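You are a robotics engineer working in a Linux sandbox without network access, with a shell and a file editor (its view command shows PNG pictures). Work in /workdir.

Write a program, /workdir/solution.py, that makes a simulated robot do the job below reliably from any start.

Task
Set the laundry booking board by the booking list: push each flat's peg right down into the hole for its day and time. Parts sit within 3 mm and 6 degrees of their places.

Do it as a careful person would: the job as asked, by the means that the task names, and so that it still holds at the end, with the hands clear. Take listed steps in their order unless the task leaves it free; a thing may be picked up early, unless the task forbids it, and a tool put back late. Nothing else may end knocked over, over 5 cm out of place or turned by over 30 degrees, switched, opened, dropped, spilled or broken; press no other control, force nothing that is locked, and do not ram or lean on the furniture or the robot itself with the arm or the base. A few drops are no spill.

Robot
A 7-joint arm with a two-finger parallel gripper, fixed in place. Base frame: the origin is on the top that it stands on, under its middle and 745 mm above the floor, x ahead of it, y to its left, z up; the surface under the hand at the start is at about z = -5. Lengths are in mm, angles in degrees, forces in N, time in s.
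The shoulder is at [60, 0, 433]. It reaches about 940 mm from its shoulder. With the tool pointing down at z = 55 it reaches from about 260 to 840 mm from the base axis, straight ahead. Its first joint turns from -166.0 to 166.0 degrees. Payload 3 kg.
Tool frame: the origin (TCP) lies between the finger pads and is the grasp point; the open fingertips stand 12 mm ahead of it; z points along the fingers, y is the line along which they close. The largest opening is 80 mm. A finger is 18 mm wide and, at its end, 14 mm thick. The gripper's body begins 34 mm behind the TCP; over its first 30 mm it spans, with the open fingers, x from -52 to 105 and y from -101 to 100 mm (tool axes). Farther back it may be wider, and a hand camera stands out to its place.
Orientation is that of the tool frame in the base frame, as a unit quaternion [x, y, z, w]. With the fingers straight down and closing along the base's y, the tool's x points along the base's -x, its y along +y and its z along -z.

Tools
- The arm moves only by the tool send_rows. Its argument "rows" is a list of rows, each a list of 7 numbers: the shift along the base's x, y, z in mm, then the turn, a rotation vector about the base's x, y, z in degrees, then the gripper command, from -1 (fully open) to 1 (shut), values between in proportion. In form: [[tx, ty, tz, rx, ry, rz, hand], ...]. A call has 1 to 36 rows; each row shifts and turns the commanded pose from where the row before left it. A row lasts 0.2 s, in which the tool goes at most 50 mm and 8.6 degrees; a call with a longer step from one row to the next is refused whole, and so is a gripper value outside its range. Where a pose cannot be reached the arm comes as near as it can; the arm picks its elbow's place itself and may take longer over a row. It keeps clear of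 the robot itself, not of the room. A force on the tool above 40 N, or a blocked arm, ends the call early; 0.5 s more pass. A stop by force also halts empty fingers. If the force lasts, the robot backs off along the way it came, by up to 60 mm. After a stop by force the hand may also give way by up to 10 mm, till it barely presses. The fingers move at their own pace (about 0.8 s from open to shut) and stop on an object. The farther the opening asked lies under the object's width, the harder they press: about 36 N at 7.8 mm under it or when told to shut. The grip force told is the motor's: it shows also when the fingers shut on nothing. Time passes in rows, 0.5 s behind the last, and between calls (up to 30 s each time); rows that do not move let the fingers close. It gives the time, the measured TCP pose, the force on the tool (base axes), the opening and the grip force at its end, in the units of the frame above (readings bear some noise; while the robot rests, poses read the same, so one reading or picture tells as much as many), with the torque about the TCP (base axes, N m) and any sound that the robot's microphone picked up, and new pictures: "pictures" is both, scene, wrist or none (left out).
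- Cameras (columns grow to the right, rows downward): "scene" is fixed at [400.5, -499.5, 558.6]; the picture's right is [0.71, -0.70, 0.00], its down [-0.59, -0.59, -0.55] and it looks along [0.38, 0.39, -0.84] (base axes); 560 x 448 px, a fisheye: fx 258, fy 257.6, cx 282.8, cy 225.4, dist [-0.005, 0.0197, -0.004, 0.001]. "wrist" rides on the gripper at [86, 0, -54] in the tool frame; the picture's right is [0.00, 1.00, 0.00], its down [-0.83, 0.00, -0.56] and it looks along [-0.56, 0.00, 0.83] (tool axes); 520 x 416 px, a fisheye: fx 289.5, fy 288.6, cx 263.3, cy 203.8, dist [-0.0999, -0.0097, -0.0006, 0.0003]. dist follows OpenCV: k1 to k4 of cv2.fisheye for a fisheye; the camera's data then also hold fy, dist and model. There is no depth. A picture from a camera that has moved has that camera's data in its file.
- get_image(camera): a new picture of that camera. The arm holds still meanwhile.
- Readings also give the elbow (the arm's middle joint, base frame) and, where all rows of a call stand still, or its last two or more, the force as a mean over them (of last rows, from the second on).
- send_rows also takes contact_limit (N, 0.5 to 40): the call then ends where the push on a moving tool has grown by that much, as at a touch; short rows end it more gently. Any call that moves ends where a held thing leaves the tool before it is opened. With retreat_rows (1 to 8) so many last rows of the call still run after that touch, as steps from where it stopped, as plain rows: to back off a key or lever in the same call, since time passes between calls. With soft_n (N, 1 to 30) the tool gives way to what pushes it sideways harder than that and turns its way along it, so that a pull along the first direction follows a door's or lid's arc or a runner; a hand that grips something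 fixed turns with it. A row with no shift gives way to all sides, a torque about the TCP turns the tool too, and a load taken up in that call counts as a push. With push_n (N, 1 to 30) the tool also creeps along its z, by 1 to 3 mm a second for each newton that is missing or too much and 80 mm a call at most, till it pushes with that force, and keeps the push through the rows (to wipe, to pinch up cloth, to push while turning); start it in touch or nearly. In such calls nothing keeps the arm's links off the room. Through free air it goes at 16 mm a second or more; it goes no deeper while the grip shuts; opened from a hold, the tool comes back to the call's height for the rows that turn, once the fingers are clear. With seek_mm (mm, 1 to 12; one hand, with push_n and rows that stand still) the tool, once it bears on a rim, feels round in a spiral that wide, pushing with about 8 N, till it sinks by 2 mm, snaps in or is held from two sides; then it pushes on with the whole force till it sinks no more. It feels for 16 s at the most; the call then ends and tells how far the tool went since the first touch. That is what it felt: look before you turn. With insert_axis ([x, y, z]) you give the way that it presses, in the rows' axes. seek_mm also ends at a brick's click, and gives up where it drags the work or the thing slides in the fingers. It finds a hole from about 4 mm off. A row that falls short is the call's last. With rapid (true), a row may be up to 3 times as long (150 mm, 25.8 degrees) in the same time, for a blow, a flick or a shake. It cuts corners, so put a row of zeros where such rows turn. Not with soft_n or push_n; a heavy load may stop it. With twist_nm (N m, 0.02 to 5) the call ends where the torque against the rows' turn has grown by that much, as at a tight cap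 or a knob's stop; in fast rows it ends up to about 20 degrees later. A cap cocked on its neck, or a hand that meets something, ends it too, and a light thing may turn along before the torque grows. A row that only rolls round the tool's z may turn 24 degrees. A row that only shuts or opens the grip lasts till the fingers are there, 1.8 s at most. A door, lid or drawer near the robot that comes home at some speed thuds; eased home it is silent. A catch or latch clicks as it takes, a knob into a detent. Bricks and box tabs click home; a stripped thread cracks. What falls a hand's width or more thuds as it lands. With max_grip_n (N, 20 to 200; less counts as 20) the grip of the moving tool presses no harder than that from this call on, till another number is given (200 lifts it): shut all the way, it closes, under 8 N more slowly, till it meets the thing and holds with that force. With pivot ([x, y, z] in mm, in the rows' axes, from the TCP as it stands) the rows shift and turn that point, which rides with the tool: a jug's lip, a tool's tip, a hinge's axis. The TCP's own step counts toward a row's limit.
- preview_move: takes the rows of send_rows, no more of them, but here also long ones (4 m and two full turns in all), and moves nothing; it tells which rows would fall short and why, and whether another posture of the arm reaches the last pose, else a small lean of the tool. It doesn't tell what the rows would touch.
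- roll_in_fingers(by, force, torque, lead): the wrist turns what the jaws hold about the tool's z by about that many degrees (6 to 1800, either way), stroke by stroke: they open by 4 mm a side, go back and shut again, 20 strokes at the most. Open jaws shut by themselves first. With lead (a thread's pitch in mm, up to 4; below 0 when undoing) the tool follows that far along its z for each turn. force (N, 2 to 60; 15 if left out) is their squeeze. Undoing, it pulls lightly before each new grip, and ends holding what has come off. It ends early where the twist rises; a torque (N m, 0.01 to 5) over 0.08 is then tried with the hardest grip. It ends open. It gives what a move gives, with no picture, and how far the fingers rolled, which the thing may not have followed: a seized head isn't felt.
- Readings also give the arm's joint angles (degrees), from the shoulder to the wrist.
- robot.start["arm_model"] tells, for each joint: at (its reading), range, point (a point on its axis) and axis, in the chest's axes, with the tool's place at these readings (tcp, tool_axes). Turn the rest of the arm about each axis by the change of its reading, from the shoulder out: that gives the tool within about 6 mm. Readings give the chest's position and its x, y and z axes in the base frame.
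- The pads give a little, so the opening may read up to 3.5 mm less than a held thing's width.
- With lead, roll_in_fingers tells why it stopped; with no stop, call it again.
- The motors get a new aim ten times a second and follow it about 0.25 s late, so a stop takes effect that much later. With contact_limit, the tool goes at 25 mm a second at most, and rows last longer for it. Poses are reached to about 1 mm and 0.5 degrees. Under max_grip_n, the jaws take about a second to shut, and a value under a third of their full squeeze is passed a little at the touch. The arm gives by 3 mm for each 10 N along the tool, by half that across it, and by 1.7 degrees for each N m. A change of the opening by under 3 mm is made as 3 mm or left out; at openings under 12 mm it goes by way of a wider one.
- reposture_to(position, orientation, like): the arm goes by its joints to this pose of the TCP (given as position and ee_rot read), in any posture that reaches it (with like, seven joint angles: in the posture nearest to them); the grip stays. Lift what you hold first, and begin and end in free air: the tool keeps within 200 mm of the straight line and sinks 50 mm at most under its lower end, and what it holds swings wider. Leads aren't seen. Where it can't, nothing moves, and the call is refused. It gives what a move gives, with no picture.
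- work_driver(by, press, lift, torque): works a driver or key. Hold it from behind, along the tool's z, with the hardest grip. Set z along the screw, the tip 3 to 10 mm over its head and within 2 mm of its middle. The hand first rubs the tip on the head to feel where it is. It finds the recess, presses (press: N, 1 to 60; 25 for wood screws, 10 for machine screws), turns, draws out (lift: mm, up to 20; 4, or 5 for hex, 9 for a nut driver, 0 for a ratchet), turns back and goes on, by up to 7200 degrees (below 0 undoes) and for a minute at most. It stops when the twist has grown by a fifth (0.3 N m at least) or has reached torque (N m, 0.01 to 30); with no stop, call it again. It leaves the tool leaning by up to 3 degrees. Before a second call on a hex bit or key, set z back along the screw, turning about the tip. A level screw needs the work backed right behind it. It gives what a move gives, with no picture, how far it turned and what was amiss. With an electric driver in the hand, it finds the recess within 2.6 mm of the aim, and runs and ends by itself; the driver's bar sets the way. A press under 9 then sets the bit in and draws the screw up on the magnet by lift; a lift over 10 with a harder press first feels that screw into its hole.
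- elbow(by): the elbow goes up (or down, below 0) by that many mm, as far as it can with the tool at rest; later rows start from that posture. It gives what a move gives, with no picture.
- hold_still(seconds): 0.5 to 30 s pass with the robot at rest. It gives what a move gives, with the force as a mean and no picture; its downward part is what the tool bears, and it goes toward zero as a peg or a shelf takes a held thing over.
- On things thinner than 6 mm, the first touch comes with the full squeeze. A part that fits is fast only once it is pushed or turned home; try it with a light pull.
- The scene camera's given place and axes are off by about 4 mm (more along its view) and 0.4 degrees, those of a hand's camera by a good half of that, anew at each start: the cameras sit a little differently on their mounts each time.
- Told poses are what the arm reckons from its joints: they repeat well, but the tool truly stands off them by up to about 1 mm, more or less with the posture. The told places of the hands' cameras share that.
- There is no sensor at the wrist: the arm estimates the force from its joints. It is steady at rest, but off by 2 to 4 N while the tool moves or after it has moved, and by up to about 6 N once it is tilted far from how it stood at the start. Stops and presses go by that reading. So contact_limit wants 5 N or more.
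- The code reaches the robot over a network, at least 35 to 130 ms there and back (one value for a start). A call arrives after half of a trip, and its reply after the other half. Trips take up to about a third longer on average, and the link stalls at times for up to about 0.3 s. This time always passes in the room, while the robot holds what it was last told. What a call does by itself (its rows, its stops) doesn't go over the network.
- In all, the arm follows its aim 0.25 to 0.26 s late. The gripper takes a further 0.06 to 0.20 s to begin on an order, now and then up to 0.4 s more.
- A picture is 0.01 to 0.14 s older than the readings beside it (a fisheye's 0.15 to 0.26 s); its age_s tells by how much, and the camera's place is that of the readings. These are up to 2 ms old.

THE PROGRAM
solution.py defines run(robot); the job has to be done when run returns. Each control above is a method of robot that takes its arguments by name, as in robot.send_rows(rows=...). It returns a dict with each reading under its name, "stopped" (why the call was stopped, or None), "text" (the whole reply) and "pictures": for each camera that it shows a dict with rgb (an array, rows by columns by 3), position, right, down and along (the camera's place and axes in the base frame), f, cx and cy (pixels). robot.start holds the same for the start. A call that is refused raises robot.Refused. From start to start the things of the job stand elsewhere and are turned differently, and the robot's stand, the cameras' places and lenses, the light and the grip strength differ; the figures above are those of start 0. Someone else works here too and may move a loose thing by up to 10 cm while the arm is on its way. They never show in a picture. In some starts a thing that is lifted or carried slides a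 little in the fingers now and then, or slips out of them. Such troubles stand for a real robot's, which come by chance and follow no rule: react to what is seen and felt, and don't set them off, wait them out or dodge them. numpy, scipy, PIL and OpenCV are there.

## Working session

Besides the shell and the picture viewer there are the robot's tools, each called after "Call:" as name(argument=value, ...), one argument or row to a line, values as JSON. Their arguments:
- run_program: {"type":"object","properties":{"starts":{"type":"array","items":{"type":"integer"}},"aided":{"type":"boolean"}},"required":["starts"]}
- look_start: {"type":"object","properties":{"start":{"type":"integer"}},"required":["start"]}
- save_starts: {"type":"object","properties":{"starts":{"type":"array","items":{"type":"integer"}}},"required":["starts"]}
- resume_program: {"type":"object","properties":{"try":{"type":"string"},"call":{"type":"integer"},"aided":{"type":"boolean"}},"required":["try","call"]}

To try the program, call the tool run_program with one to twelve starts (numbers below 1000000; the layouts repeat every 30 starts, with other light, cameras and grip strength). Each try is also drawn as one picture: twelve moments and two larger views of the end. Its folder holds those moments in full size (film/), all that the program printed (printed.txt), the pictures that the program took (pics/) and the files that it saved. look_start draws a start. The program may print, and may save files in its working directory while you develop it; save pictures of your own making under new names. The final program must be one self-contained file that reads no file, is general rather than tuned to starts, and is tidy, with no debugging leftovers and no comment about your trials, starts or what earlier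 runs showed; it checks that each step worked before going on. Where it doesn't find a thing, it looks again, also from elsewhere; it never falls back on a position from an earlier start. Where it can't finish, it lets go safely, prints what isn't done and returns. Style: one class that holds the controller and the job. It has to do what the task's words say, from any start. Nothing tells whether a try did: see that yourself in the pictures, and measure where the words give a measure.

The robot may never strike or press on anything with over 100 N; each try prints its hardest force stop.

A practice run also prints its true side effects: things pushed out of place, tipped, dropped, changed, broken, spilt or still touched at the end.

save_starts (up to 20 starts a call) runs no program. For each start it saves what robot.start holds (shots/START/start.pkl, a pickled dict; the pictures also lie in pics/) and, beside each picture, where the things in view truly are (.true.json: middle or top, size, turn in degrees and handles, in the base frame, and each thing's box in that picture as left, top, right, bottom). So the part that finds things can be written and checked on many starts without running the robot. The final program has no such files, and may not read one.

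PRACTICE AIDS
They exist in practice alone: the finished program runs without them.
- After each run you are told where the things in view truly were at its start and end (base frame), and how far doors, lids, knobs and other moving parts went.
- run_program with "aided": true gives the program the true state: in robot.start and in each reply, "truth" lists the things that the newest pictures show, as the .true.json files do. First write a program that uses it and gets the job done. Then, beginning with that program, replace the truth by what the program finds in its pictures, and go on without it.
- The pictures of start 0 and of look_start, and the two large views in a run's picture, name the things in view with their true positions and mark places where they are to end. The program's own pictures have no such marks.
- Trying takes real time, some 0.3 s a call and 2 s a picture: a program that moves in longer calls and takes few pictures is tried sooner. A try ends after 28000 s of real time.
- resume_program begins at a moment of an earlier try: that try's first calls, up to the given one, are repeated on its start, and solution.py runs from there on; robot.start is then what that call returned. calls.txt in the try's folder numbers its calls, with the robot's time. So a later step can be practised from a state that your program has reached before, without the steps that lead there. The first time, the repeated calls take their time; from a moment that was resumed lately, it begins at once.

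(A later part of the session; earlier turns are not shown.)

```bash
cd /workdir && cat src/00_head.py src/10_geom.py src/20_view.py
```

```text
"""Sets the laundry booking board by the booking list.

The hand camera finds the board, the list, the peg blocks and the pegs, and the list is read by
matching its words with the board's headings. A peg that lies or stands on its head is turned
upright over free table, a quarter turn at a time; an upright one is pushed into its hole.
Lengths are in mm, angles in degrees, forces in N. A pose is a 4 x 4 matrix in the base frame.
"""
import itertools
from types import SimpleNamespace

import cv2
import numpy as np
from scipy.optimize import least_squares, linear_sum_assignment
from scipy.spatial.transform import Rotation

UP = np.array([0.0, 0.0, 1.0])

# The arm: modified Denavit-Hartenberg rows (a, d, alpha), the last one leading to the tool.
LINKS = [(0, 333, 0), (0, 0, -90), (0, 316, 90), (82.5, 0, 90), (-82.5, 384, -90), (0, 0, 90), (88, 0, 90), (0, 207, 0)]
ARM_FOOT = np.array([60.0, 0.0, 100.0])
SHOULDER = np.array([60.0, 0.0, 433.0])
JOINT_SIGN = np.array([1, 1, 1, -1, 1, -1, 1.0])
JOINT_ZERO = np.array([0, 0, 0, 0, 0, 180, 45.0])
JOINT_RANGE = np.array([[-164, 164], [-99, 99], [-164, 164], [6, 174], [-164, 164], [-33, 179], [-209, 119.0]])
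# Balls that wrap the links: link, centre in the link's frame, radius. The wrist's come last.
ARM_BALLS = np.array([
    (2, 0, 0, -100, 62), (2, 80, 60, 0, 58), (2, 80, 10, 0, 58), (3, 0, 0, 60, 58), (3, -80, 95, 0, 62),
    (4, 0, 0, -220, 60), (4, 0, 50, -180, 50), (4, 0, 80, -140, 36), (4, 0, 85, -100, 36), (4, 0, 90, -55, 38),
    (4, 0, 75, 0, 58), (5, 0, 0, 0, 58), (5, 85, 30, 0, 58), (5, 85, -10, 0, 56), (6, 0, 0, 75, 50),
    (6, 42, 42, 85, 36)], float)
WRIST_BALLS = 6
CAMERA_AT = np.array([86.0, 0.0, -54.0])
CAMERA_RAY = np.array([-0.42, 0.0, 0.9075])  # the middle of the part of the picture that the hand leaves free
CAMERA_DOWN_TILT = 25.0                      # the tool's tilt at which that ray points straight down
ARM_MARGIN, WAY_MARGIN = 8.0, 12.0            # the room kept by the links, and by the hand on its way

# The things. Board and block frames lie on the table under their middles; y runs up the board's print.
BOARD_SIZE = np.array([390.0, 220.0, 32.0])
BLOCK_SIZE = np.array([120.0, 186.0, 30.0])
DAYS = ("MON", "TUE", "WED", "THU", "FRI", "SAT", "SUN")
TIMES = ("7-12", "12-17", "17-22")
HOLE_X = -108.0 + 46.0 * np.arange(len(DAYS))
HOLE_Y = 32.0 - 54.0 * np.arange(len(TIMES))
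HOLES = np.array([[x, y, BOARD_SIZE[2]] for x in HOLE_X for y in HOLE_Y])
LIST_SIZE = np.array([420.0, 193.0, 265.0])
LIST_LEAN = 30.0
LIST_FOOT = -100.0
DISCS = np.array([[x, 231.0 - 48 * row, 0] for x in (-172.3, 28.9) for row in range(5)])  # on the list's face, by flat
DISC_RADIUS = 20.5
# A peg's place is the middle of its head; its axis points from the stem to the head.
HEAD_RADIUS, HEAD_HALF = 13.0, 10.0
STEM_RADIUS, STEM_LENGTH = 8.0, 22.0
# Colours beside the grey table's: hue, its drift with the light, saturation and log lightness with their spreads.
# The heads of the flats' pegs come first, in the order of the list.
COLOURS = {
    "red": (33, 1, 1.1, 0.25, -0.3, 0.55), "yellow": (77, 8, 0.85, 0.15, 0.0, 0.42),
    "blue": (-104, -4, 0.8, 0.24, -0.4, 0.55), "green": (144, 5, 0.72, 0.18, -0.3, 0.6),
    "white": (78, 10, 0.07, 0.05, 0.5, 0.35), "orange": (52, 9, 0.97, 0.21, 0.0, 0.43),
    "black": (55, 7, 0.12, 0.16, -1.6, 0.6), "pink": (19, -10, 0.4, 0.1, 0.1, 0.4),
    "purple": (-55, -10, 0.55, 0.18, -0.5, 0.55), "brown": (50, 7, 0.72, 0.14, -0.7, 0.6),
    "brass": (68, 10, 0.9, 0.14, -0.45, 0.52), "table": (0, 0, 0.0, 0.025, -0.1, 0.42),
    "dark wood": (62, 8, 0.52, 0.09, 0.15, 0.35), "pale wood": (71, 10, 0.29, 0.07, 0.25, 0.35)}
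FLATS = tuple(COLOURS)[:10]
BRASS, TABLE, WOOD, ANY_HEAD, VIVID, STROKES = range(10, 16)  # the maps that follow the flats' in a view
DARK_DIGITS = ("yellow", "white", "orange", "pink")
# How far a fit may shift a peg along x, y, z and turn it about them.
STANDING, LYING, LOOSE, IN_HOLE = (5, 5, 0, 0, 0, 0), (5, 5, 0, 0, 0, 15), (5, 5, 4, 12, 12, 12), (0.4, 0.4, 0, 0, 0, 0)
GRASPED, CARRIED, SLIPPED = (1, 1, 0.2, 0, 0, 0), (0.2, 1, 1, 0, 0, 0), (3, 1, 3, 0, 6, 0)  # in the tool's frame

HOVER = 55.0                                  # how far above a grasp or a release the hand stops to look
MOST_FAILURES = 8                             # for one peg, before it is given up
TOUCH, PUSH = 8.0, 10.0                       # the force that ends a descent, and the one that seats a peg
MAP_X, MAP_Y = np.arange(-840, 840, 6.0), np.arange(-720, 660, 6.0)  # the map of the table, about the board
SURVEY = [(-380, 120), (-380, -100), (-230, 0), (0, -230), (230, 0), (380, -100), (380, 120)]
FAR_SURVEY = [(400, 290), (480, -280), (200, -340), (-200, -340), (-480, -280), (-400, 290)]


# ---------------------------------------------------------------------------------------------- geometry

def unit(v):
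    return v / (np.linalg.norm(v, axis=-1, keepdims=True) + 1e-12)


def heading(angle):
    return np.array([np.cos(np.radians(angle)), np.sin(np.radians(angle)), 0.0])


def bearing(v):
    return np.degrees(np.arctan2(v[1], v[0]))


def angle_between(a, b):
    return np.degrees(np.arccos(np.clip(np.dot(unit(a), unit(b)), -1, 1)))


def wrapped(angle):
    return (angle + 180.0) % 360.0 - 180.0


def make_pose(position, axes):
    pose = np.eye(4)
    pose[:3, :3], pose[:3, 3] = axes, position
    return pose


def flat_pose(x, y, z, yaw):
    return make_pose([x, y, z], np.column_stack([heading(yaw), heading(yaw + 90), UP]))


def shifted(pose, by):
    return make_pose(pose[:3, 3] + by, pose[:3, :3])


def to_world(pose, points):
    return np.asarray(points, float) @ pose[:3, :3].T + pose[:3, 3]


def to_local(pose, points):
    return (np.asarray(points, float) - pose[:3, 3]) @ pose[:3, :3]


def tool_axes(yaw, tilt):
    """The tool with its camera side toward yaw, its fingers swung that way (camera up) by tilt."""
    ahead, t = heading(yaw), np.radians(tilt)
    x, z = np.cos(t) * ahead + np.sin(t) * UP, np.sin(t) * ahead - np.cos(t) * UP
    return np.column_stack([x, np.cross(z, x), z])


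def link_poses(joints):
    """The poses of the seven links and of the tool for each posture: (postures, 8, 4, 4)."""
    joints = np.atleast_2d(joints)
    angles = np.radians(np.column_stack([joints * JOINT_SIGN + JOINT_ZERO, np.full(len(joints), 135.0)]))
    pose, poses = make_pose(ARM_FOOT, np.eye(3)), []
    for (a, d, alpha), angle in zip(LINKS, angles.T):
        ca, sa = np.cos(np.radians(alpha)), np.sin(np.radians(alpha))
        c, s, one = np.cos(angle), np.sin(angle), np.ones_like(angle)
        step = np.array([[c, -s, 0 * one, a * one], [s * ca, c * ca, -sa * one, -sa * d * one],
                         [s * sa, c * sa, ca * one, ca * d * one], [0 * one, 0 * one, 0 * one, one]])
        pose = pose @ step.transpose(2, 0, 1)
        poses.append(pose)
    return np.stack(poses, 1)


def tool_pose(joints):
    return link_poses(joints)[0, -1]


def postures_for(pose, step=3.0, margin=3.0):
    """All postures that reach a pose, in closed form, with the last joint taken in steps."""
    last = np.arange(JOINT_RANGE[6, 0] + margin, JOINT_RANGE[6, 1] - margin, step)
    wrist_side, shoulder_side = np.repeat([1, -1, 1, -1], len(last)), np.repeat([1, 1, -1, -1], len(last))
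    last = np.radians(np.tile(last, 4))
    x6 = np.sin(last)[:, None] * pose[:3, 1] - np.cos(last)[:, None] * pose[:3, 0]
    y6 = -pose[:3, 2]
    reach = pose[:3, 3] + 207 * y6 - 88 * x6 - SHOULDER
    upper, fore = np.hypot(316, 82.5), np.hypot(384, 82.5)

    def dot(a, b):
        return (a * b).sum(-1)

    with np.errstate(invalid="ignore"):
        q4 = -np.arctan2(82.5 * 700, 384 * 316 - 82.5 ** 2) \
            - np.arccos((dot(reach, reach) - upper ** 2 - fore ** 2) / (2 * upper * fore))
        c4, s4 = np.cos(q4)[:, None], np.sin(q4)[:, None]
        across, along = 316 * s4 + 82.5 * c4 - 82.5, 316 * c4 - 82.5 * s4 + 384
        u, w = dot(reach, x6), dot(reach, y6)
        q6 = np.arctan2(u, w) + wrist_side * np.arccos(along[:, 0] / np.hypot(u, w))
        c6, s6 = np.cos(q6)[:, None], np.sin(q6)[:, None]
        y4, x5 = s6 * x6 + c6 * y6, c6 * x6 - s6 * y6
        x4 = (reach - along * y4) / across
        q5 = np.arctan2(-dot(x5, np.cross(x4, y4)), dot(x5, x4))
        z3, x3 = s4 * x4 + c4 * y4, c4 * x4 - s4 * y4
        q2 = shoulder_side * np.arccos(z3[:, 2])
        q1 = np.arctan2(shoulder_side * z3[:, 1], shoulder_side * z3[:, 0])
        c1, s1 = np.cos(q1), np.sin(q1)
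        q3 = np.arctan2(c1 * x3[:, 1] - s1 * x3[:, 0], (c1 * x3[:, 0] + s1 * x3[:, 1]) * np.cos(q2) - np.sin(q2) * x3[:, 2])
        joints = np.degrees(np.column_stack([q1, q2, q3, -q4, q5, np.pi - q6, last]))
        joints[:, 5] = (joints[:, 5] + 90) % 360 - 90
        return joints[((joints > JOINT_RANGE[:, 0] + margin) & (joints < JOINT_RANGE[:, 1] - margin)).all(1)]


def nearest_posture(pose, joints):
    options = postures_for(pose, step=1.0, margin=1.0)
    return options[((options - joints) ** 2).sum(1).argmin()] if len(options) else None


def box_shell(low, high, spacing):
    axes = [np.linspace(a, b, int(np.ceil((b - a) / spacing)) + 1) for a, b in zip(low, high)]
    points = np.stack(np.meshgrid(*axes), -1).reshape(-1, 3)
    return points[(np.isclose(points, low) | np.isclose(points, high)).any(1)]


def finger_points(opening):
    """Points on the finger at the tool's +y side."""
    profile = [(12, 9, 14), (6, 9, 15), (0, 9, 16), (-6, 9.5, 18), (-13, 10, 22), (-21, 10.5, 27), (-33, 10.5, 27)]
    return np.array([[x * half, opening / 2 + y * thick, z] for z, half, thick in profile
                     for x in (-1, 0, 1) for y in (0, 0.5, 1) if (x, y) != (0, 0.5) or z == 12])


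def camera_points():
    along, down = np.array([-0.56, 0, 0.83]), np.array([-0.83, 0, -0.56])
    return CAMERA_AT + box_shell([-24, -15, -42], [24, 20, -5], 13) @ np.array([[0, 1, 0], down, along])


HAND_BODY = np.vstack([box_shell([-32, -101, -100], [32, 101, -34], 17), box_shell([-53, -101, -75], [-52, 101, -42], 17),
                       box_shell([45, -9, -80], [75, 9, -62], 18), camera_points()])


def hand_points(opening):
    finger = finger_points(opening)
    return np.vstack([finger, finger * [1, -1, 1], HAND_BODY])


def cross_axes(axis):
    a = unit(np.cross(axis, np.eye(3)[np.abs(axis).argmin()]))
    return a, np.cross(axis, a)


def circle(centre, axis, radius, count):
    a, b = cross_axes(axis)
    angles = np.arange(count)[:, None] * (2 * np.pi / count)
    return centre + radius * (np.cos(angles) * a + np.sin(angles) * b)


def peg_points(peg, count=12):
    rims = [(HEAD_HALF, HEAD_RADIUS), (-HEAD_HALF, HEAD_RADIUS), (-HEAD_HALF - STEM_LENGTH, STEM_RADIUS - 1.5)]
    return np.vstack([circle(peg.place + height * peg.axis, peg.axis, radius, count) for height, radius in rims])


def make_peg(place, axis):
    return SimpleNamespace(place=np.array(place, float), axis=unit(np.array(axis, float)))


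def carried(pose, peg):
    return make_peg(to_world(pose, peg.place), pose[:3, :3] @ peg.axis)


def outside(*excess):
    """The signed distance to a convex shape, from how far a point lies beyond each pair of its faces."""
    excess = np.array(excess)
    return np.sqrt((np.maximum(excess, 0) ** 2).sum(0)) + np.minimum(excess.max(0), 0)


def box_distance(points, pose, size):
    x, y, z = to_local(pose, points).T
    return outside(np.abs(x) - size[0] / 2, np.abs(y) - size[1] / 2, z - size[2])


def list_distance(points, pose):
    x, y, z = to_local(pose, points).T
    lean = np.radians(LIST_LEAN)
    front = (LIST_FOOT - y) * np.cos(lean) + z * np.sin(lean)
    return outside(np.abs(x) - LIST_SIZE[0] / 2, np.maximum.reduce([front, y - LIST_SIZE[1] / 2, z - LIST_SIZE[2]]))


def peg_distance(points, peg):
    offset = points - peg.place
    height = offset @ peg.axis
    radius = np.linalg.norm(offset - height[:, None] * peg.axis, axis=1)
    return np.minimum(outside(radius - HEAD_RADIUS, np.abs(height) - HEAD_HALF),
                      outside(radius - STEM_RADIUS, np.abs(height + HEAD_HALF + STEM_LENGTH / 2) - STEM_LENGTH / 2))


def stand_distance(points):
    """The distance to the robot's own plate, foot, first link and pole."""
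    x, y, z = points.T
    return np.minimum.reduce([
        outside(np.abs(x + 26) - 175, np.abs(y - 45) - 178, np.abs(z - 88) - 13),
        outside(np.abs(x - 18) - 118, np.abs(y) - 98, z - 170),
        outside(np.hypot(x - SHOULDER[0], y) - 72, z - 500),
        np.hypot(x + 155, y - 180) - 40])


# ---------------------------------------------------------------------------------------------- pictures

def camera_pose(picture):
    axes = np.column_stack([picture["right"], picture["down"], picture["along"]])
    return make_pose(picture["position"], Rotation.from_matrix(axes).as_matrix())


def make_view(picture, tool=None, opening=0.0, mount=None):
    """A picture with its camera's pose and lens, and a mask of the pixels that show the room."""
    view = SimpleNamespace(rgb=np.asarray(picture["rgb"], np.float32), tool=tool,
                           pose=camera_pose(picture) if tool is None else tool @ mount,
                           focal=np.array([picture["f"], picture.get("fy", picture["f"])], float),
                           centre=np.array([picture["cx"], picture["cy"]], float),
                           dist=np.array(picture.get("dist", [0, 0, 0, 0]), float))
    height, width = view.rgb.shape[:2]
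    mask = np.zeros((height, width), np.uint8)
    cv2.circle(mask, (width // 2, height // 2), width // 2 - 6, 1, -1)
    if tool is not None:
        palm = pixels(view, to_world(tool, [[30, y, -34] for y in range(-100, 101, 10)]))
        cv2.fillPoly(mask, [np.int32(np.vstack([palm, [[width, height], [0, height]]]))], 0)
        for side in (1, -1):
            finger = finger_points(opening) * [1, side, 1]
            for part in (finger[finger[:, 2] >= -13], finger[finger[:, 2] <= -13]):
                cv2.fillConvexPoly(mask, cv2.convexHull(np.int32(pixels(view, to_world(tool, part)))), 0)
    view.mask = cv2.erode(mask, np.ones((9, 9), np.uint8), borderValue=0).astype(np.float32)
    return view


def pixels(view, points, pose=None):
    local = to_local(view.pose if pose is None else pose, points)
    radius = np.hypot(local[..., 0], local[..., 1]) + 1e-9
    angle = np.minimum(np.arctan2(radius, local[..., 2]), 1.45)
    bent = angle * (1 + angle ** 2 * np.polyval(view.dist[::-1], angle ** 2))
    return local[..., :2] * (bent / radius)[..., None] * view.focal + view.centre


def rays(view, spots):
    flat = (np.asarray(spots, float) - view.centre) / view.focal
    bent = np.linalg.norm(flat, axis=-1) + 1e-12
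    angles = np.linspace(0, 1.45, 500)
    angle = np.interp(bent, angles * (1 + angles ** 2 * np.polyval(view.dist[::-1], angles ** 2)), angles)
    return np.concatenate([flat * (np.sin(angle) / bent)[..., None], np.cos(angle)[..., None]], -1) @ view.pose[:3, :3].T


def sample(image, spots):
    spots = np.asarray(spots, np.float32)
    grid = spots if spots.ndim == 3 else spots.reshape(-1, 1, 2)
    return cv2.remap(image, grid, None, cv2.INTER_LINEAR).reshape(spots.shape[:-1] + image.shape[2:])


def plane_points(plane, xs, ys):
    return plane[:3, 3] + np.asarray(xs)[None, :, None] * plane[:3, 0] + np.asarray(ys)[:, None, None] * plane[:3, 1]


def flatten(view, plane, xs, ys):
    """The picture as it lies on a plane, rows along ys, and where it is valid."""
    spots = pixels(view, plane_points(plane, xs, ys))
    return sample(view.rgb, spots), sample(view.mask, spots) > 0.99


def blurred(image, sigma, weight=None):
    if weight is None:
        return cv2.GaussianBlur(image, (0, 0), sigma)
    weight = weight.astype(np.float32)
    share = blurred(weight, sigma) + 1e-6
    return blurred(image * weight[..., None], sigma) / share[..., None] if image.ndim == 3 else blurred(image * weight, sigma) / share


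def peak(score):
    """The highest place (column, row) of a map, between its cells, and its value."""
    row, column = np.unravel_index(score.argmax(), score.shape)
    place = np.array([column, row], float)
    if 0 < row < score.shape[0] - 1 and 0 < column < score.shape[1] - 1:
        for k, (a, b, c) in enumerate((score[row, column - 1:column + 2], score[row - 1:row + 2, column])):
            place[k] += 0.5 * (a - c) / min(a - 2 * b + c, -1e-9)
    return place, score[row, column]


def best_match(image, plane, xs, ys, pattern, radius, yaws):
    """Where on the plane, and how turned, a pattern (a function of x and y) answers most to a flattened picture."""
    step = xs[1] - xs[0]
    count = int(radius / step)
    x, y = np.meshgrid(*[np.arange(-count, count + 1) * step] * 2)
    best = (-np.inf, None)
    for yaw in yaws:
        c, s = heading(yaw)[:2]
        kernel = pattern(c * x + s * y, c * y - s * x).astype(np.float32)
        score = sum(cv2.filter2D(layer, -1, part, borderType=cv2.BORDER_CONSTANT) for layer, part in zip(image, kernel))
        place, value = peak(score)
        if value > best[0]:
            best = (value, plane @ flat_pose(xs[0] + place[0] * step, ys[0] + place[1] * step, 0, yaw))
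    return best


# ---------------------------------------------------------------------------------------------- the board

def board_pattern(x, y):
    """Weights for a map of dark dots and for one of paleness."""
    dx, dy = np.abs(x[..., None] - HOLE_X).min(-1), np.abs(y[..., None] - HOLE_Y).min(-1)
    holes = np.exp(-(dx ** 2 + dy ** 2) / 50)
    edge = np.maximum(np.abs(x) - BOARD_SIZE[0] / 2, np.abs(y) - BOARD_SIZE[1] / 2)
    inside, rim, around = edge < 0, (edge < 0) & (edge > -20), (edge > 0) & (edge < 18)
    return np.array([holes / holes.sum() - inside / inside.sum(), 0.5 * (rim / rim.sum() - around / around.sum())])


def spot_board(view, table_z):
    """The board's rough pose from one picture, and how well it fits."""
    plane = flat_pose(0, 0, table_z + BOARD_SIZE[2], 0)
    xs, ys = np.arange(-400, 1000, 4.0), np.arange(-900, 900, 4.0)
    image, valid = flatten(view, plane, xs, ys)
    light = np.log(image.mean(2) + 12)
    dots = np.clip(cv2.morphologyEx(light, cv2.MORPH_BLACKHAT, np.ones((8, 8), np.uint8)), 0, 1) * valid
    pale = (light - blurred(light, 25, valid)) * valid
    value, pose = best_match([dots, np.clip(pale, -0.4, 0.4)], plane, xs, ys, board_pattern, 250, range(0, 360, 3))
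    return value, shifted(pose, -BOARD_SIZE[2] * UP)


def ring_kernel(radius, step):
    reach = np.arange(-int((radius + 4) / step), int((radius + 4) / step) + 1) * step
    off = np.hypot(*np.meshgrid(reach, reach)) - radius
    kernel = off * np.exp(-off ** 2 / 2.5)
    return (np.maximum(kernel, 0) / np.maximum(kernel, 0).sum() + np.minimum(kernel, 0) / np.maximum(-kernel, 0).sum()).astype(np.float32)


def spot_holes(view, board, reach=8.0):
    """The open holes that a picture shows near where they are expected: their numbers and their pixels."""
    step, plane = 0.5, shifted(board, BOARD_SIZE[2] * UP)
    xs, ys = np.arange(-140, 200, step), np.arange(-108, 64, step)
    image, valid = flatten(view, plane, xs, ys)
    image = image / (cv2.dilate(blurred(image, 3), np.ones((61, 61), np.uint8)) + 5)
    bore = cv2.filter2D(image[..., 0], -1, ring_kernel(8.3, step))
    score = bore + cv2.filter2D(image[..., 2], -1, ring_kernel(11.5, step))
    found, span = [], int(reach / step)
    for number, (x, y, _) in enumerate(HOLES):
        column, row = int(round((x - xs[0]) / step)), int(round((y - ys[0]) / step))
        place, value = peak(score[row - span:row + span + 1, column - span:column + span + 1])
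        at = np.int32(np.round(place + [column - span, row - span]))
        window = np.s_[max(at[1] - 26, 0):at[1] + 27, max(at[0] - 26, 0):at[0] + 27]
        point = to_world(plane, [x + (place[0] - span) * step, y + (place[1] - span) * step, 0])
        steep = unit(view.pose[:3, 3] - point)[2] > 0.45
        if value > 0.42 and bore[at[1], at[0]] > 0.18 and steep and valid[window].all() and np.abs(place - span).max() < span:
            found.append((number, pixels(view, point)))
    return np.array([n for n, _ in found], int), np.reshape([p for _, p in found], (-1, 2))


def nudge(values):
    """A small change of pose, from three shifts and a rotation vector."""
    return make_pose(values[:3], Rotation.from_rotvec(values[3:6], degrees=True).as_matrix())


def fit_board(views, board, mount, reach, whole=False):
    """The board's pose from its holes and how many of them fit; with whole, its height and the camera's mount too."""
    seen = [spot_holes(view, board, reach) for view in views]
    spread = np.concatenate([[20, 20, 6 * whole, 0, 0, 5], whole * np.array([3, 3, 3, 0.5, 0.5, 0.5]),
                             np.full(3 * len(views), 0.35 * whole)])
    free = spread > 0

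    def unpack(values):
        change = np.zeros(len(spread))
        change[free] = values * spread[free]
        return board @ nudge(change), mount @ nudge(change[6:]), change[12:].reshape(-1, 3)

    def misses(values):
        pose, seat, sways = unpack(values)
        return np.vstack([pixels(view, to_world(pose, HOLES[numbers]), shifted(view.tool @ seat, sway)) - spots
                          for view, sway, (numbers, spots) in zip(views, sways, seen)])

    values = least_squares(lambda v: np.append(misses(v) / 0.3, v), np.zeros(free.sum()), loss="soft_l1").x
    return *unpack(values)[:2], int((np.linalg.norm(misses(values), axis=1) < (1.0 if whole else 2.5)).sum())
```

```bash
cd /workdir && cat src/22_list.py src/24_things.py src/26_pegs.py src/28_grasps.py
```

```text
# ---------------------------------------------------------------------------------------------- the list

def list_face(pose):
    """The printed face of the list: x to the right, y up the sheet from its lower edge."""
    return pose @ make_pose([0, LIST_FOOT, 0], Rotation.from_euler("x", 90 - LIST_LEAN, degrees=True).as_matrix())


def disc_pattern(x, y):
    off = np.hypot(x[..., None] - DISCS[:, 0], y[..., None] + 135 - DISCS[:, 1]).min(-1)
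    disc, around = (off > 11) & (off < 19), (off > 21) & (off < 26)
    return np.array([around / around.sum() - disc / disc.sum()])


def spot_discs(view, pose, reach):
    """The flats' discs that a picture shows near where they are expected: their numbers and their pixels."""
    face, xs, ys = list_face(pose), np.arange(-230, 90, 1.0), np.arange(-20, 280, 1.0)
    image, valid = flatten(view, face, xs, ys)
    score = cv2.filter2D(np.log(image.min(2) + 25), -1, ring_kernel(DISC_RADIUS, 1.0))
    found = []
    for number, (x, y, _) in enumerate(DISCS):
        column, row = int(round(x - xs[0])), int(round(y - ys[0]))
        place, value = peak(score[row - reach:row + reach + 1, column - reach:column + reach + 1])
        if value > 0.25 and valid[row - 24:row + 25, column - 24:column + 25].all():
            found.append((number, pixels(view, to_world(face, [xs[column] + place[0] - reach, ys[row] + place[1] - reach, 0]))))
    return np.array([n for n, _ in found], int), np.reshape([p for _, p in found], (-1, 2))


def fit_list(view, pose):
    """The pose of the list from its discs, beginning with a rough one; None if they are not there."""
    for reach in (18, 8, 5):
        numbers, spots = spot_discs(view, pose, reach)
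        if len(numbers) < 6:
            return None
        fit = least_squares(lambda v: (pixels(view, to_world(list_face(pose @ flat_pose(v[0], v[1], 0, v[2])), DISCS[numbers]))
                                       - spots).ravel(), np.zeros(3), loss="soft_l1")
        pose = pose @ flat_pose(fit.x[0], fit.x[1], 0, fit.x[2])
    return pose if np.median(np.abs(fit.fun)) < 1.5 else None


def spot_list(view, board):
    """The pose of the list, which stands somewhere behind the board, or None."""
    guesses, xs, ys = [], np.arange(-420, 420, 3.0), np.arange(-60, 340, 3.0)
    for y, yaw in itertools.product(range(180, 350, 15), range(-18, 19, 4)):
        pose = board @ flat_pose(0, y, 0, yaw)
        image, valid = flatten(view, list_face(pose), xs, ys)
        light = np.log(image.min(2) + 25)
        value, match = best_match([(light - blurred(light, 8, valid)) * valid], np.eye(4), xs, ys, disc_pattern, 230, [0])
        guesses.append((value - 0.004 * abs(match[1, 3] - 135), pose @ flat_pose(match[0, 3], 0, 0, 0)))
    fits = (fit_list(view, pose) for _, pose in sorted(guesses, key=lambda guess: -guess[0])[:8])
    return next((pose for pose in fits if pose is not None), None)


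def word_shape(view, plane, left, right, middle, half_height):
    """The print inside a box, cut to its own extent and brought to one size; None if it is not in view."""
    image, valid = flatten(view, plane, np.arange(left, right, 0.4), np.arange(middle + half_height, middle - half_height, -0.4))
    if not valid.all():
        return None
    light = blurred(image[..., 1], 1.0)
    ink = np.clip(1 - light / cv2.morphologyEx(light, cv2.MORPH_CLOSE, np.ones((25, 25), np.uint8)), 0, 1)
    ink = np.clip(ink / (np.percentile(ink, 95) + 1e-6), 0, 1)
    rows = np.flatnonzero((ink > 0.6).mean(1) > 0.1)
    if len(rows) < 10:
        return None
    band = ink[rows[0]:rows[-1] + 1]
    ruled = (np.minimum(ink[:3].mean(0), ink[-3:].mean(0)) > 0.15).astype(np.uint8)
    columns = np.flatnonzero(((band > 0.6).sum(0) > 1) & (cv2.dilate(ruled[None], np.ones((1, 5), np.uint8))[0] == 0))
    if len(columns) < 10:
        return None
    shape = blurred(cv2.resize(band[:, columns[0]:columns[-1] + 1], (72, 24), interpolation=cv2.INTER_AREA), 1.2)
    return unit((shape - shape.mean()).ravel())


def headings(views, board):
    """The shapes of the board's day and time headings, as means over the pictures that show them."""
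    plane = shifted(board, BOARD_SIZE[2] * UP)
    boxes = [(x - 22, x + 22, 69, 9) for x in HOLE_X] + [(-191, -134, y, 12) for y in HOLE_Y]
    shapes = [[s for s in (word_shape(view, plane, *box) for view in views) if s is not None] for box in boxes]
    return np.array([unit(np.sum(s, 0)) for s in shapes]) if all(shapes) else None


def list_matches(view, pose, shapes):
    """For each flat, how well its day and its time match each heading; zeros where they are not in view."""
    face, matches = list_face(pose), np.zeros((len(FLATS), len(shapes)))
    for number, (x, y, _) in enumerate(DISCS):
        for part, (left, right) in ((np.s_[:len(DAYS)], (23, 92)), (np.s_[len(DAYS):], (92, 172))):
            shape = word_shape(view, face, x + left, x + right, y, 16)
            if shape is not None:
                matches[number, part] = shapes[part] @ shape
    return matches


# ---------------------------------------------------------------------------------------------- colours and outlines

def table_colour(view, board):
    image, valid = flatten(view, board, np.arange(-450, 450, 5.0), np.arange(-300, -120, 5.0))
    colours = image[valid]
    tint = np.log(colours + 10) - np.log(colours + 10).mean(1, keepdims=True)
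    return np.median(colours[np.abs(tint - np.median(tint, 0)).max(1) < 0.05], 0)


def add_materials(view, grey):
    """Gives a view its colours in units of the table's and, for each material, a map of how likely it is."""
    view.colours = (view.rgb / grey).astype(np.float32)
    red, green, blue = blurred(view.colours, 0.6).transpose(2, 0, 1)
    level = (red + green + blue) / 3 + 0.06
    a, b = (red - green) / 2 ** 0.5 / level, (red + green - 2 * blue) / 6 ** 0.5 / level
    noise, light, likely = 0.012 / level, np.log(level), []
    for hue, drift, saturation, spread, lightness, shading in COLOURS.values():
        lighter = light - lightness
        angle, expected = np.radians(hue + drift * lighter), saturation * np.exp(-0.4 * np.maximum(lighter, -0.8))
        along, across = spread + noise, 0.02 + 0.025 * expected + noise
        c, s = np.cos(angle), np.sin(angle)
        off = ((a * c + b * s - expected) / along) ** 2 + ((b * c - a * s) / across) ** 2 + (lighter / shading) ** 2
        likely.append((1 + off / 5) ** -4 / (along * across * shading))
    likely = np.array(likely[:WOOD] + [sum(likely[WOOD:])], np.float32)
    likely /= likely.sum(0)
    heads = likely[:len(FLATS)].sum(0)
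    vivid = heads - likely[FLATS.index("white")] - likely[FLATS.index("black")]
    pen = cv2.getStructuringElement(cv2.MORPH_ELLIPSE, (7, 7))
    strokes = np.maximum(cv2.morphologyEx(np.log(view.colours.min(2) + 0.2), cv2.MORPH_TOPHAT, pen),
                         cv2.morphologyEx(np.log(view.colours.max(2) + 0.2), cv2.MORPH_BLACKHAT, pen))
    view.materials = [*likely, heads, vivid, np.clip(2 * strokes - 0.2, 0, 1)]
    return view


def box_faces(pose, size):
    """A solid as rows of an outward normal and an offset."""
    normals = np.vstack([pose[:3, :3].T, -pose[:3, :3].T])
    return np.column_stack([normals, normals @ pose[:3, 3] + [size[0] / 2, size[1] / 2, size[2], size[0] / 2, size[1] / 2, 50]])


def list_faces(pose):
    face = list_face(pose)
    return np.vstack([box_faces(pose, LIST_SIZE + [0, 8, 0]), [*face[:3, 2], face[:3, 2] @ face[:3, 3]]])


def in_sight(view, points, solids):
    """Which points lie in the free part of the picture and behind none of the solids."""
    seen = sample(view.mask, pixels(view, points)) > 0.99
    for faces in solids:
        here = points @ faces[:, :3].T - faces[:, 3] + 0.7
        there = view.pose[:3, 3] @ faces[:, :3].T - faces[:, 3] + 0.7
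        crossing = here / (here - there + 1e-9)
        enter, leave = np.where(here > 0, crossing, 0).max(-1), np.where(there > 0, crossing, 1).min(-1)
        seen &= (enter > leave) | ((here > 0) & (there > 0)).any(-1)
    return seen


def trace(view, outline, solids, reach):
    """Seeks the edges near an outline (points, tangents as long as their spacing, outward directions, materials).

    Returns, for the points in sight: the point, its normal in the picture, the edge's offset along that normal,
    how clear the edge is (0 to 1), the length that the point stands for, and the size of a pixel there.
    """
    points, tangents, outward, materials = (part[in_sight(view, outline[0], solids)] for part in outline)
    if not len(points):
        return None
    ray = points - view.pose[:3, 3]
    normals = np.cross(tangents, unit(ray))
    lengths = np.linalg.norm(normals, axis=1)
    normals = unit(normals) * np.sign((normals * outward).sum(1))[:, None]
    pixel = np.linalg.norm(ray, axis=1) / view.focal[0]
    count = int(np.ceil(2 * reach / pixel.mean())) + 2
    steps = np.arange(-count - 4, count + 5) * 0.5
    start = pixels(view, points)
    spots = start[:, None] + steps[:, None] * (pixels(view, points + pixel[:, None] * normals) - start)[:, None]
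    tone, share = np.sqrt(sample(view.colours, spots) + 0.02), np.zeros(spots.shape[:2])
    for material in set(materials):
        share[materials == material] = sample(view.materials[material], spots[materials == material])
    change = tone[:, 6:-2] - tone[:, 2:-6]
    contrast = np.linalg.norm(2.5 * change - 1.5 * change.mean(-1, keepdims=True), axis=-1) / (tone[:, 4:-4].mean(-1) + 0.3)
    crest = (contrast[:, 1:-1] >= contrast[:, :-2]) & (contrast[:, 1:-1] >= contrast[:, 2:])
    fitting = np.minimum(0.2 + 1.2 * np.sqrt(np.abs(share[:, :-8])), 1) * (1 - 0.3 * share[:, 8:])
    plain = np.where(materials == FLATS.index("white"), 0.16, 0.3)[:, None]
    clear = (np.minimum(contrast / plain, 1) * fitting)[:, 1:-1] * crest
    clear *= np.exp(-0.5 * (steps[5:-5] / (0.5 * count)) ** 2)
    rows, best = np.arange(len(points)), clear.argmax(1)
    before, top, after = (contrast[rows, best + k] for k in range(3))
    offset = steps[best + 5] + np.clip(0.25 * (before - after) / np.minimum(before - 2 * top + after, -1e-9), -0.25, 0.25)
    return points, normals, offset * pixel, clear[rows, best], lengths, pixel


def fit_step(views, outline_from, solids, centre, freedom, reach, moved):
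    """The shift and the turn about a centre that bring an outline onto the pictures' edges, and how well it lay.

    Together with the motion made before, each of the six is expected to be about as large as its freedom.
    """
    traces = [trace(view, outline_from(view.pose[:3, 3]), solids, reach) for view in views]
    if not any(traces):
        return np.zeros(6), SimpleNamespace(quality=0.0, length=0.0)
    points, normals, offsets, clear, lengths, pixel = (np.concatenate(part) for part in zip(*filter(None, traces)))
    rows = np.column_stack([normals, np.radians(np.cross(points - centre, normals))]) * freedom
    noise = 0.4 + 0.5 * pixel + 0.2 * reach
    motion = np.zeros(6)
    for _ in range(4):
        weights = clear * lengths / 3 / (noise ** 2 + (offsets - rows @ motion) ** 2)
        motion = np.linalg.solve((rows.T * weights) @ rows + np.eye(6), rows.T @ (weights * offsets) - moved / (freedom + 1e-9))
    return motion * freedom, SimpleNamespace(quality=clear @ lengths / (lengths.sum() + 1e-9), length=lengths.sum())


# ---------------------------------------------------------------------------------------------- the blocks

def block_outline(pose, eye):
    parts = []
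    for axis, side in itertools.product((0, 1), (1, -1)):
        outward, along = side * pose[:3, axis], pose[:3, 1 - axis]
        run = np.arange(6, BLOCK_SIZE[1 - axis] - 4, 6.0) - BLOCK_SIZE[1 - axis] / 2
        foot = pose[:3, 3] + outward * BLOCK_SIZE[axis] / 2
        height = 0 if (eye - foot) @ outward > 0 else BLOCK_SIZE[2]
        parts += [(foot + height * UP + distance * along, 6 * along, outward, WOOD) for distance in run]
    return [np.array(part) for part in zip(*parts)]


def fit_block(views, pose, solids, reaches):
    for reach in reaches:
        motion, match = fit_step(views, lambda eye: block_outline(pose, eye), solids + [box_faces(pose, BLOCK_SIZE)],
                                 pose[:3, 3], np.array([5, 5, 0, 0, 0, 3.0]), reach, np.zeros(6))
        pose = make_pose(pose[:3, 3] + motion[:3], nudge(motion)[:3, :3] @ pose[:3, :3])
    return pose, match


def block_pattern(x, y):
    edge = np.maximum(np.abs(x) - BLOCK_SIZE[0] / 2, np.abs(y) - BLOCK_SIZE[1] / 2)
    inside, around = edge < 0, (edge > 0) & (edge < 24)
    return np.array([inside / inside.sum() - around / around.sum()])


def overhead(views, plane, xs, ys, solids, materials):
    """Maps of materials on a plane, as means over the pictures, and how much of each cell was seen."""
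    points = plane_points(plane, xs, ys)
    total, seen = np.zeros((len(materials),) + points.shape[:2], np.float32), np.zeros(points.shape[:2], np.float32)
    for view in views:
        ray = view.pose[:3, 3] - points
        weight = in_sight(view, points, solids) * unit(ray)[..., 2] ** 2 * 400 / np.maximum(np.linalg.norm(ray, axis=-1), 300)
        spots = pixels(view, points)
        total += weight * np.array([sample(view.materials[material], spots) for material in materials])
        seen += weight
    return total / (seen + 0.02), seen


def spot_blocks(views, board, solids):
    """The poses of the peg blocks that the pictures show."""
    plane, xs, ys = shifted(board, BLOCK_SIZE[2] * UP), np.arange(-680, 680, 4.0), np.arange(-480, 400, 4.0)
    wood, blocks = overhead(views, plane, xs, ys, solids, [WOOD])[0], []
    for _ in range(4):
        value, pose = best_match(wood, plane, xs, ys, block_pattern, 150, range(0, 180, 4))
        pose = shifted(pose, -BLOCK_SIZE[2] * UP)
        wood[0][box_distance(plane_points(plane, xs, ys).reshape(-1, 3), pose, BLOCK_SIZE).reshape(wood[0].shape) < 10] = 0
        pose, match = fit_block(views, pose, solids, (8, 5, 3, 2, 2))
        if value > 0.3 and match.quality > 0.3:
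            blocks.append(pose)
        if value < 0.3 or len(blocks) == 2:
            break
    return blocks


# ---------------------------------------------------------------------------------------------- the pegs

def peg_outline(peg, eye, number):
    """The outline of a peg's head and stem as seen from the eye."""
    axis, height = peg.axis, (eye - peg.place) @ peg.axis
    aside = eye - peg.place - height * axis + 1e-3 * cross_axes(axis)[0]
    u, w, away = unit(aside), np.cross(axis, unit(aside)), np.linalg.norm(aside)
    parts = []
    for radius, low, high, fillet, material in ((HEAD_RADIUS, -HEAD_HALF, HEAD_HALF, 1.2, number),
                                                (STEM_RADIUS, -HEAD_HALF - STEM_LENGTH, -HEAD_HALF, 2.5, BRASS)):
        count = int(2 * radius)
        angles = (np.arange(count)[:, None] + 0.5) * 2 * np.pi / count
        radial, round_it = np.cos(angles) * u + np.sin(angles) * w, np.cos(angles) * w - np.sin(angles) * u
        facing = away * np.cos(angles[:, 0]) > radius
        for end, way in ((low, -1), (high, 1))[:1 if material == BRASS else 2]:
            edge = facing != (way * (height - end) > 0)
            core = peg.place + (end - way * fillet) * axis + (radius - fillet) * radial[edge]
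            normals = unit(np.cross(round_it[edge], core - eye))
            normals *= np.sign((normals * (radial[edge] + way * axis)).sum(1))[:, None]
            parts.append((core + fillet * normals, round_it[edge] * 2 * np.pi * radius / count, normals, np.full(edge.sum(), material)))
        if away > radius:
            run = np.linspace(low + 2, high - 2.5, 6)[:, None]
            for way in (-1, 1):
                normal = radius / away * u + way * np.sqrt(1 - (radius / away) ** 2) * w
                parts.append((peg.place + run * axis + radius * normal, np.tile(axis * (high - low) / 6, (6, 1)),
                              np.tile(normal, (6, 1)), np.full(6, material)))
    outline = [np.concatenate(part) for part in zip(*parts)]
    toward = outline[0] + np.arange(2, 36, 3.0)[:, None, None] * unit(eye - outline[0])
    free = peg_distance(toward.reshape(-1, 3), peg).reshape(len(toward), -1).min(0) > -1.2
    return [part[free] for part in outline]


def digit_contrast(view, peg, solids):
    """How much lighter (above 0) or darker the print on a peg's top is than its rim; None if it is not in sight."""
    top = peg.place + HEAD_HALF * peg.axis
    points = np.vstack([circle(top, peg.axis, radius, 24) for radius in (11.2, 1.5, 3.5, 5.5, 7.5)])
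    if unit(view.pose[:3, 3] - top) @ peg.axis < 0.55 or in_sight(view, points, solids).mean() < 0.9:
        return None
    light = np.log(sample(view.colours, pixels(view, points)).mean(1) + 0.15)
    low, high = np.percentile(light[24:], [6, 94])
    return (high - low) * np.sign(high + low - 2 * np.median(light[:24]))


def fit_peg(views, peg, number, solids, freedom, reaches):
    """A peg brought onto the pictures; it carries how well it lies there and how much of it they bear out."""
    moved = np.zeros(6)
    for reach in reaches:
        motion, match = fit_step(views, lambda eye: peg_outline(peg, eye, number), solids, peg.place, np.array(freedom), reach, moved)
        peg, moved = make_peg(peg.place + motion[:3], nudge(motion)[:3, :3] @ peg.axis), moved + motion
    digits = [value for value in (digit_contrast(view, peg, solids) for view in views) if value is not None]
    printed = sum(min(50 * abs(value), 35) - 15 for value in digits)
    peg.quality, peg.length, peg.digit = match.quality, match.length, np.mean(digits or [0])
    peg.evidence = ((match.quality - 0.4) * match.length + printed) / max(len(views), 1)
    return peg


def head_shares(views, peg, solids):
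    """How well the colour of a peg's head, and of its digit, goes with each flat."""
    radial = circle(np.zeros(3), peg.axis, 1.0, 24)
    points = np.vstack([peg.place + radius * radial + height * peg.axis
                        for radius, height in ((11, HEAD_HALF), (10.5, -HEAD_HALF), (13, -5), (13, 0), (13, 5))])
    normals = np.vstack([0 * radial + peg.axis, 0 * radial - peg.axis, radial, radial, radial])
    total = np.full(len(FLATS), 1e-6)
    for view in views:
        toward = unit(view.pose[:3, 3] - points)
        stem = np.min([peg_distance(points + run * toward, peg) for run in (6, 12, 18, 24)], 0) < 1.5
        weight = np.maximum((toward * normals).sum(1) - 0.35, 0) * in_sight(view, points, solids) * ~stem
        spots = pixels(view, points)
        shares = np.array([sample(layer, spots) for layer in view.materials[:len(FLATS)]])
        total += shares / (shares.sum(0) + 0.03) @ weight / np.linalg.norm(view.pose[:3, 3] - peg.place)
    total *= np.where(peg.digit * np.array([-1 if flat in DARK_DIGITS else 1 for flat in FLATS]) < -0.3, 0.3, 1)
    return total / total.sum()


def views_of(views, place, most=4):
    """The pictures that show a place best."""
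    showing = [view for view in views if sample(view.mask, pixels(view, place[None]))[0] > 0.99]
    return sorted(showing, key=lambda view: np.linalg.norm(view.pose[:3, 3] - place) / unit(view.pose[:3, 3] - place)[2])[:most]


def blob_kernel(inner, outer, step):
    radius = np.hypot(*np.meshgrid(*[np.arange(-10, 11) * step] * 2))
    disc, around = radius < inner, (radius > outer) & (radius < outer + 7)
    return (disc / disc.sum() - around / around.sum()).astype(np.float32)


def peg_marks(views, plane, xs, ys, solids, grounds):
    """Places that look like a head or a stem, best first: (score, point of the ground, a lying head's offset)."""
    step, points = xs[1] - xs[0], plane_points(plane, xs, ys)
    heads, stems = np.zeros((2,) + grounds.shape, np.float32)
    for height, where in ((15, grounds == 0), (29, grounds == 0), (42, grounds >= 0), (51, grounds > 0), (73, grounds > 0)):
        (vivid, strokes, brass), _ = overhead(views, shifted(plane, height * UP), xs, ys, solids, [VIVID, STROKES, BRASS])
        colour, digit, metal = (np.maximum(cv2.filter2D(layer, -1, blob_kernel(inner, outer, step)), 0) * where
                                for layer, inner, outer in ((vivid, 12, 17), (strokes, 8, 15), (brass, 7, 14)))
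        heads, stems = np.maximum(heads, 0.7 * colour + 1.5 * digit), np.maximum(stems, 1.3 * metal)
    marks = []
    for score, offset in ((heads, 0), (stems, HEAD_HALF + STEM_LENGTH / 2)):
        score = score * np.where(grounds == BOARD_SIZE[2], 0.6, 1).astype(np.float32)
        crests = (score == cv2.dilate(score, np.ones((9, 9), np.uint8))) & (score > 0.12)
        marks += [(value, point + ground * UP, offset) for value, point, ground in zip(score[crests], points[crests], grounds[crests])]
    return sorted(marks, key=lambda mark: -mark[0])


def freedom_of(peg):
    return STANDING if abs(peg.axis[2]) > 0.9999 else LYING if abs(peg.axis[2]) < 1e-6 else LOOSE


def overlap(peg, other):
    return peg_distance(peg.place - np.outer([-5, 5, 15, 26], peg.axis), other).min() < 4


# ---------------------------------------------------------------------------------------------- grasps

def is_square(load):
    """Whether a held peg lies flat against the pads."""
    return abs(load.axis[1]) < 0.05


def hang_of(load):
    """The tool's tilt at which a held peg is upright."""
    return np.degrees(np.arctan2(load.axis[0], -load.axis[2])) if abs(load.axis[1]) < 0.98 else -90.0


def rest_pose(load, yaw, lean):
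    """The tool's pose that sets a held peg on the origin, leaning that far from the upright."""
    axes = tool_axes(yaw, hang_of(load) + lean)
    lowest = (peg_points(load, 36) @ axes[2]).min()
    return make_pose(-lowest * UP - axes @ load.place * [1, 1, 0], axes)


def ways_down(load, opening):
    """How a held peg can be set on flat ground, best first; each further grasp that it will need costs 100."""
    leans = [(side * (90 + off), 200 + abs(off)) for side in (1, -1) for off in (0, 5, 10, -5, -10)]
    ways, hand = [], hand_points(opening)
    for lean, cost in leans + ([(0, 100), (180, 300)] if is_square(load) else []):
        pose = rest_pose(load, 0, lean)
        gap = (hand @ pose[2, :3]).min() + pose[2, 3]
        if gap > 1.5:
            ways.append(SimpleNamespace(lean=lean, cost=cost + 30 / gap))
    return sorted(ways, key=lambda way: way.cost)


def fits_hole(load):
    return is_square(load) and abs(hang_of(load)) < 22 and -4 < load.place[2] < 14


def grip_pose(peg, yaw, tilt, along, off):
    """The tool's pose that far along a peg's axis from the middle of its head, and drawn back off the axis."""
    axes = tool_axes(yaw, tilt)
    back = axes[:, 2] @ peg.axis * peg.axis - axes[:, 2]
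    return make_pose(peg.place + along * peg.axis + off * unit(back) * (np.linalg.norm(back) > 0.05), axes)


def square_grasps(peg):
    """The grasps with the pads flat on a peg's head or stem; their cost tells how much is left to do after them."""
    head, stem, all_round = 2 * HEAD_RADIUS, 2 * STEM_RADIUS, range(0, 360, 15)
    if peg.axis[2] > 0.97:
        kinds = [(head, all_round, (0, 12, -12, 20, 28, 36, 50), (5,), (0,)), (head, all_round, (0, 12), (10,), (0,))]
    elif peg.axis[2] < -0.97:
        kinds = [(stem, all_round, (0, 15, 30, 45), (-27, -32), (0,)), (stem, all_round, (56, 62), (-28,), (4, 6)),
                 (head, all_round, (-34, 52), (-9,), (3,))]
    else:
        sides = bearing(peg.axis) + np.array([0, 180])
        kinds = [(head, sides, (0, 12, -12, 25, -25, -32, -36, 38, 47, 51, 55), (0, 4, -4), (0, 4, 6, 8)),
                 (stem, sides, (0, 12, -12, 25), (-23,), (4, 7))]
    grasps = []
    for width, yaws, *choices in kinds:
        for tilt, along, off in itertools.product(*choices):
            for k, yaw in enumerate(yaws):
                grip = grip_pose(peg, yaw, tilt, along, off)
                load = carried(np.linalg.inv(grip), peg)
                if k == 0 or len(yaws) == 2:
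                    costs = [0.6 * abs(hang_of(load))] if fits_hole(load) else [way.cost for way in ways_down(load, width + 12)]
                if costs:
                    off_middle = along - (2 if width == head else -23)
                    grasps.append(SimpleNamespace(grip=grip, load=load, width=width, cost=costs[0] + 0.15 * (off ** 2 + off_middle ** 2)))
    return grasps


def skew_grasps(peg):
    """Grasps of a lying peg by its ends or its rims, which serve to lift it out of a tight place."""
    heights = np.linspace(-HEAD_HALF - STEM_LENGTH, HEAD_HALF, 43)
    radii = np.where(heights >= -HEAD_HALF, HEAD_RADIUS, STEM_RADIUS)[:, None]
    side, grasps = np.cross(UP, peg.axis), []
    middle = peg.place + heights[:, None] * peg.axis
    contour = np.vstack([middle + radii * side, middle - radii * side]
                        + [middle[k] + np.linspace(-1, 1, 15)[:, None] * radii[k] * side for k in (0, -1)])
    for turn, tilt, along in itertools.product(np.arange(0, 360, 7.5), (0, 14, -14, 25), (0, -4, -8, -11, -15)):
        grip = grip_pose(peg, bearing(peg.axis) + turn, tilt, along, 0)
        grip[2, 3] += 6
        x, y, _ = to_local(grip, contour).T
        x, y = x[np.abs(x) < 8], y[np.abs(x) < 8]
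        width, one, other = np.ptp(y), x[y > y.max() - 1.5], x[y < y.min() + 1.5]
        slant = max(one.min() - other.max(), other.min() - one.max(), 0) / width
        if turn % 180 and slant < 0.35:
            grip = shifted(grip, grip[:3, 1] * (y.max() + y.min()) / 2)
            cost = 235 + 60 * slant + 0.2 * abs(tilt) + 1.5 * max(abs(one.mean()), abs(other.mean())) + 0.6 * abs(along + 5)
            grasps.append(SimpleNamespace(grip=grip, load=carried(np.linalg.inv(grip), peg), width=width, cost=cost))
    return grasps
```

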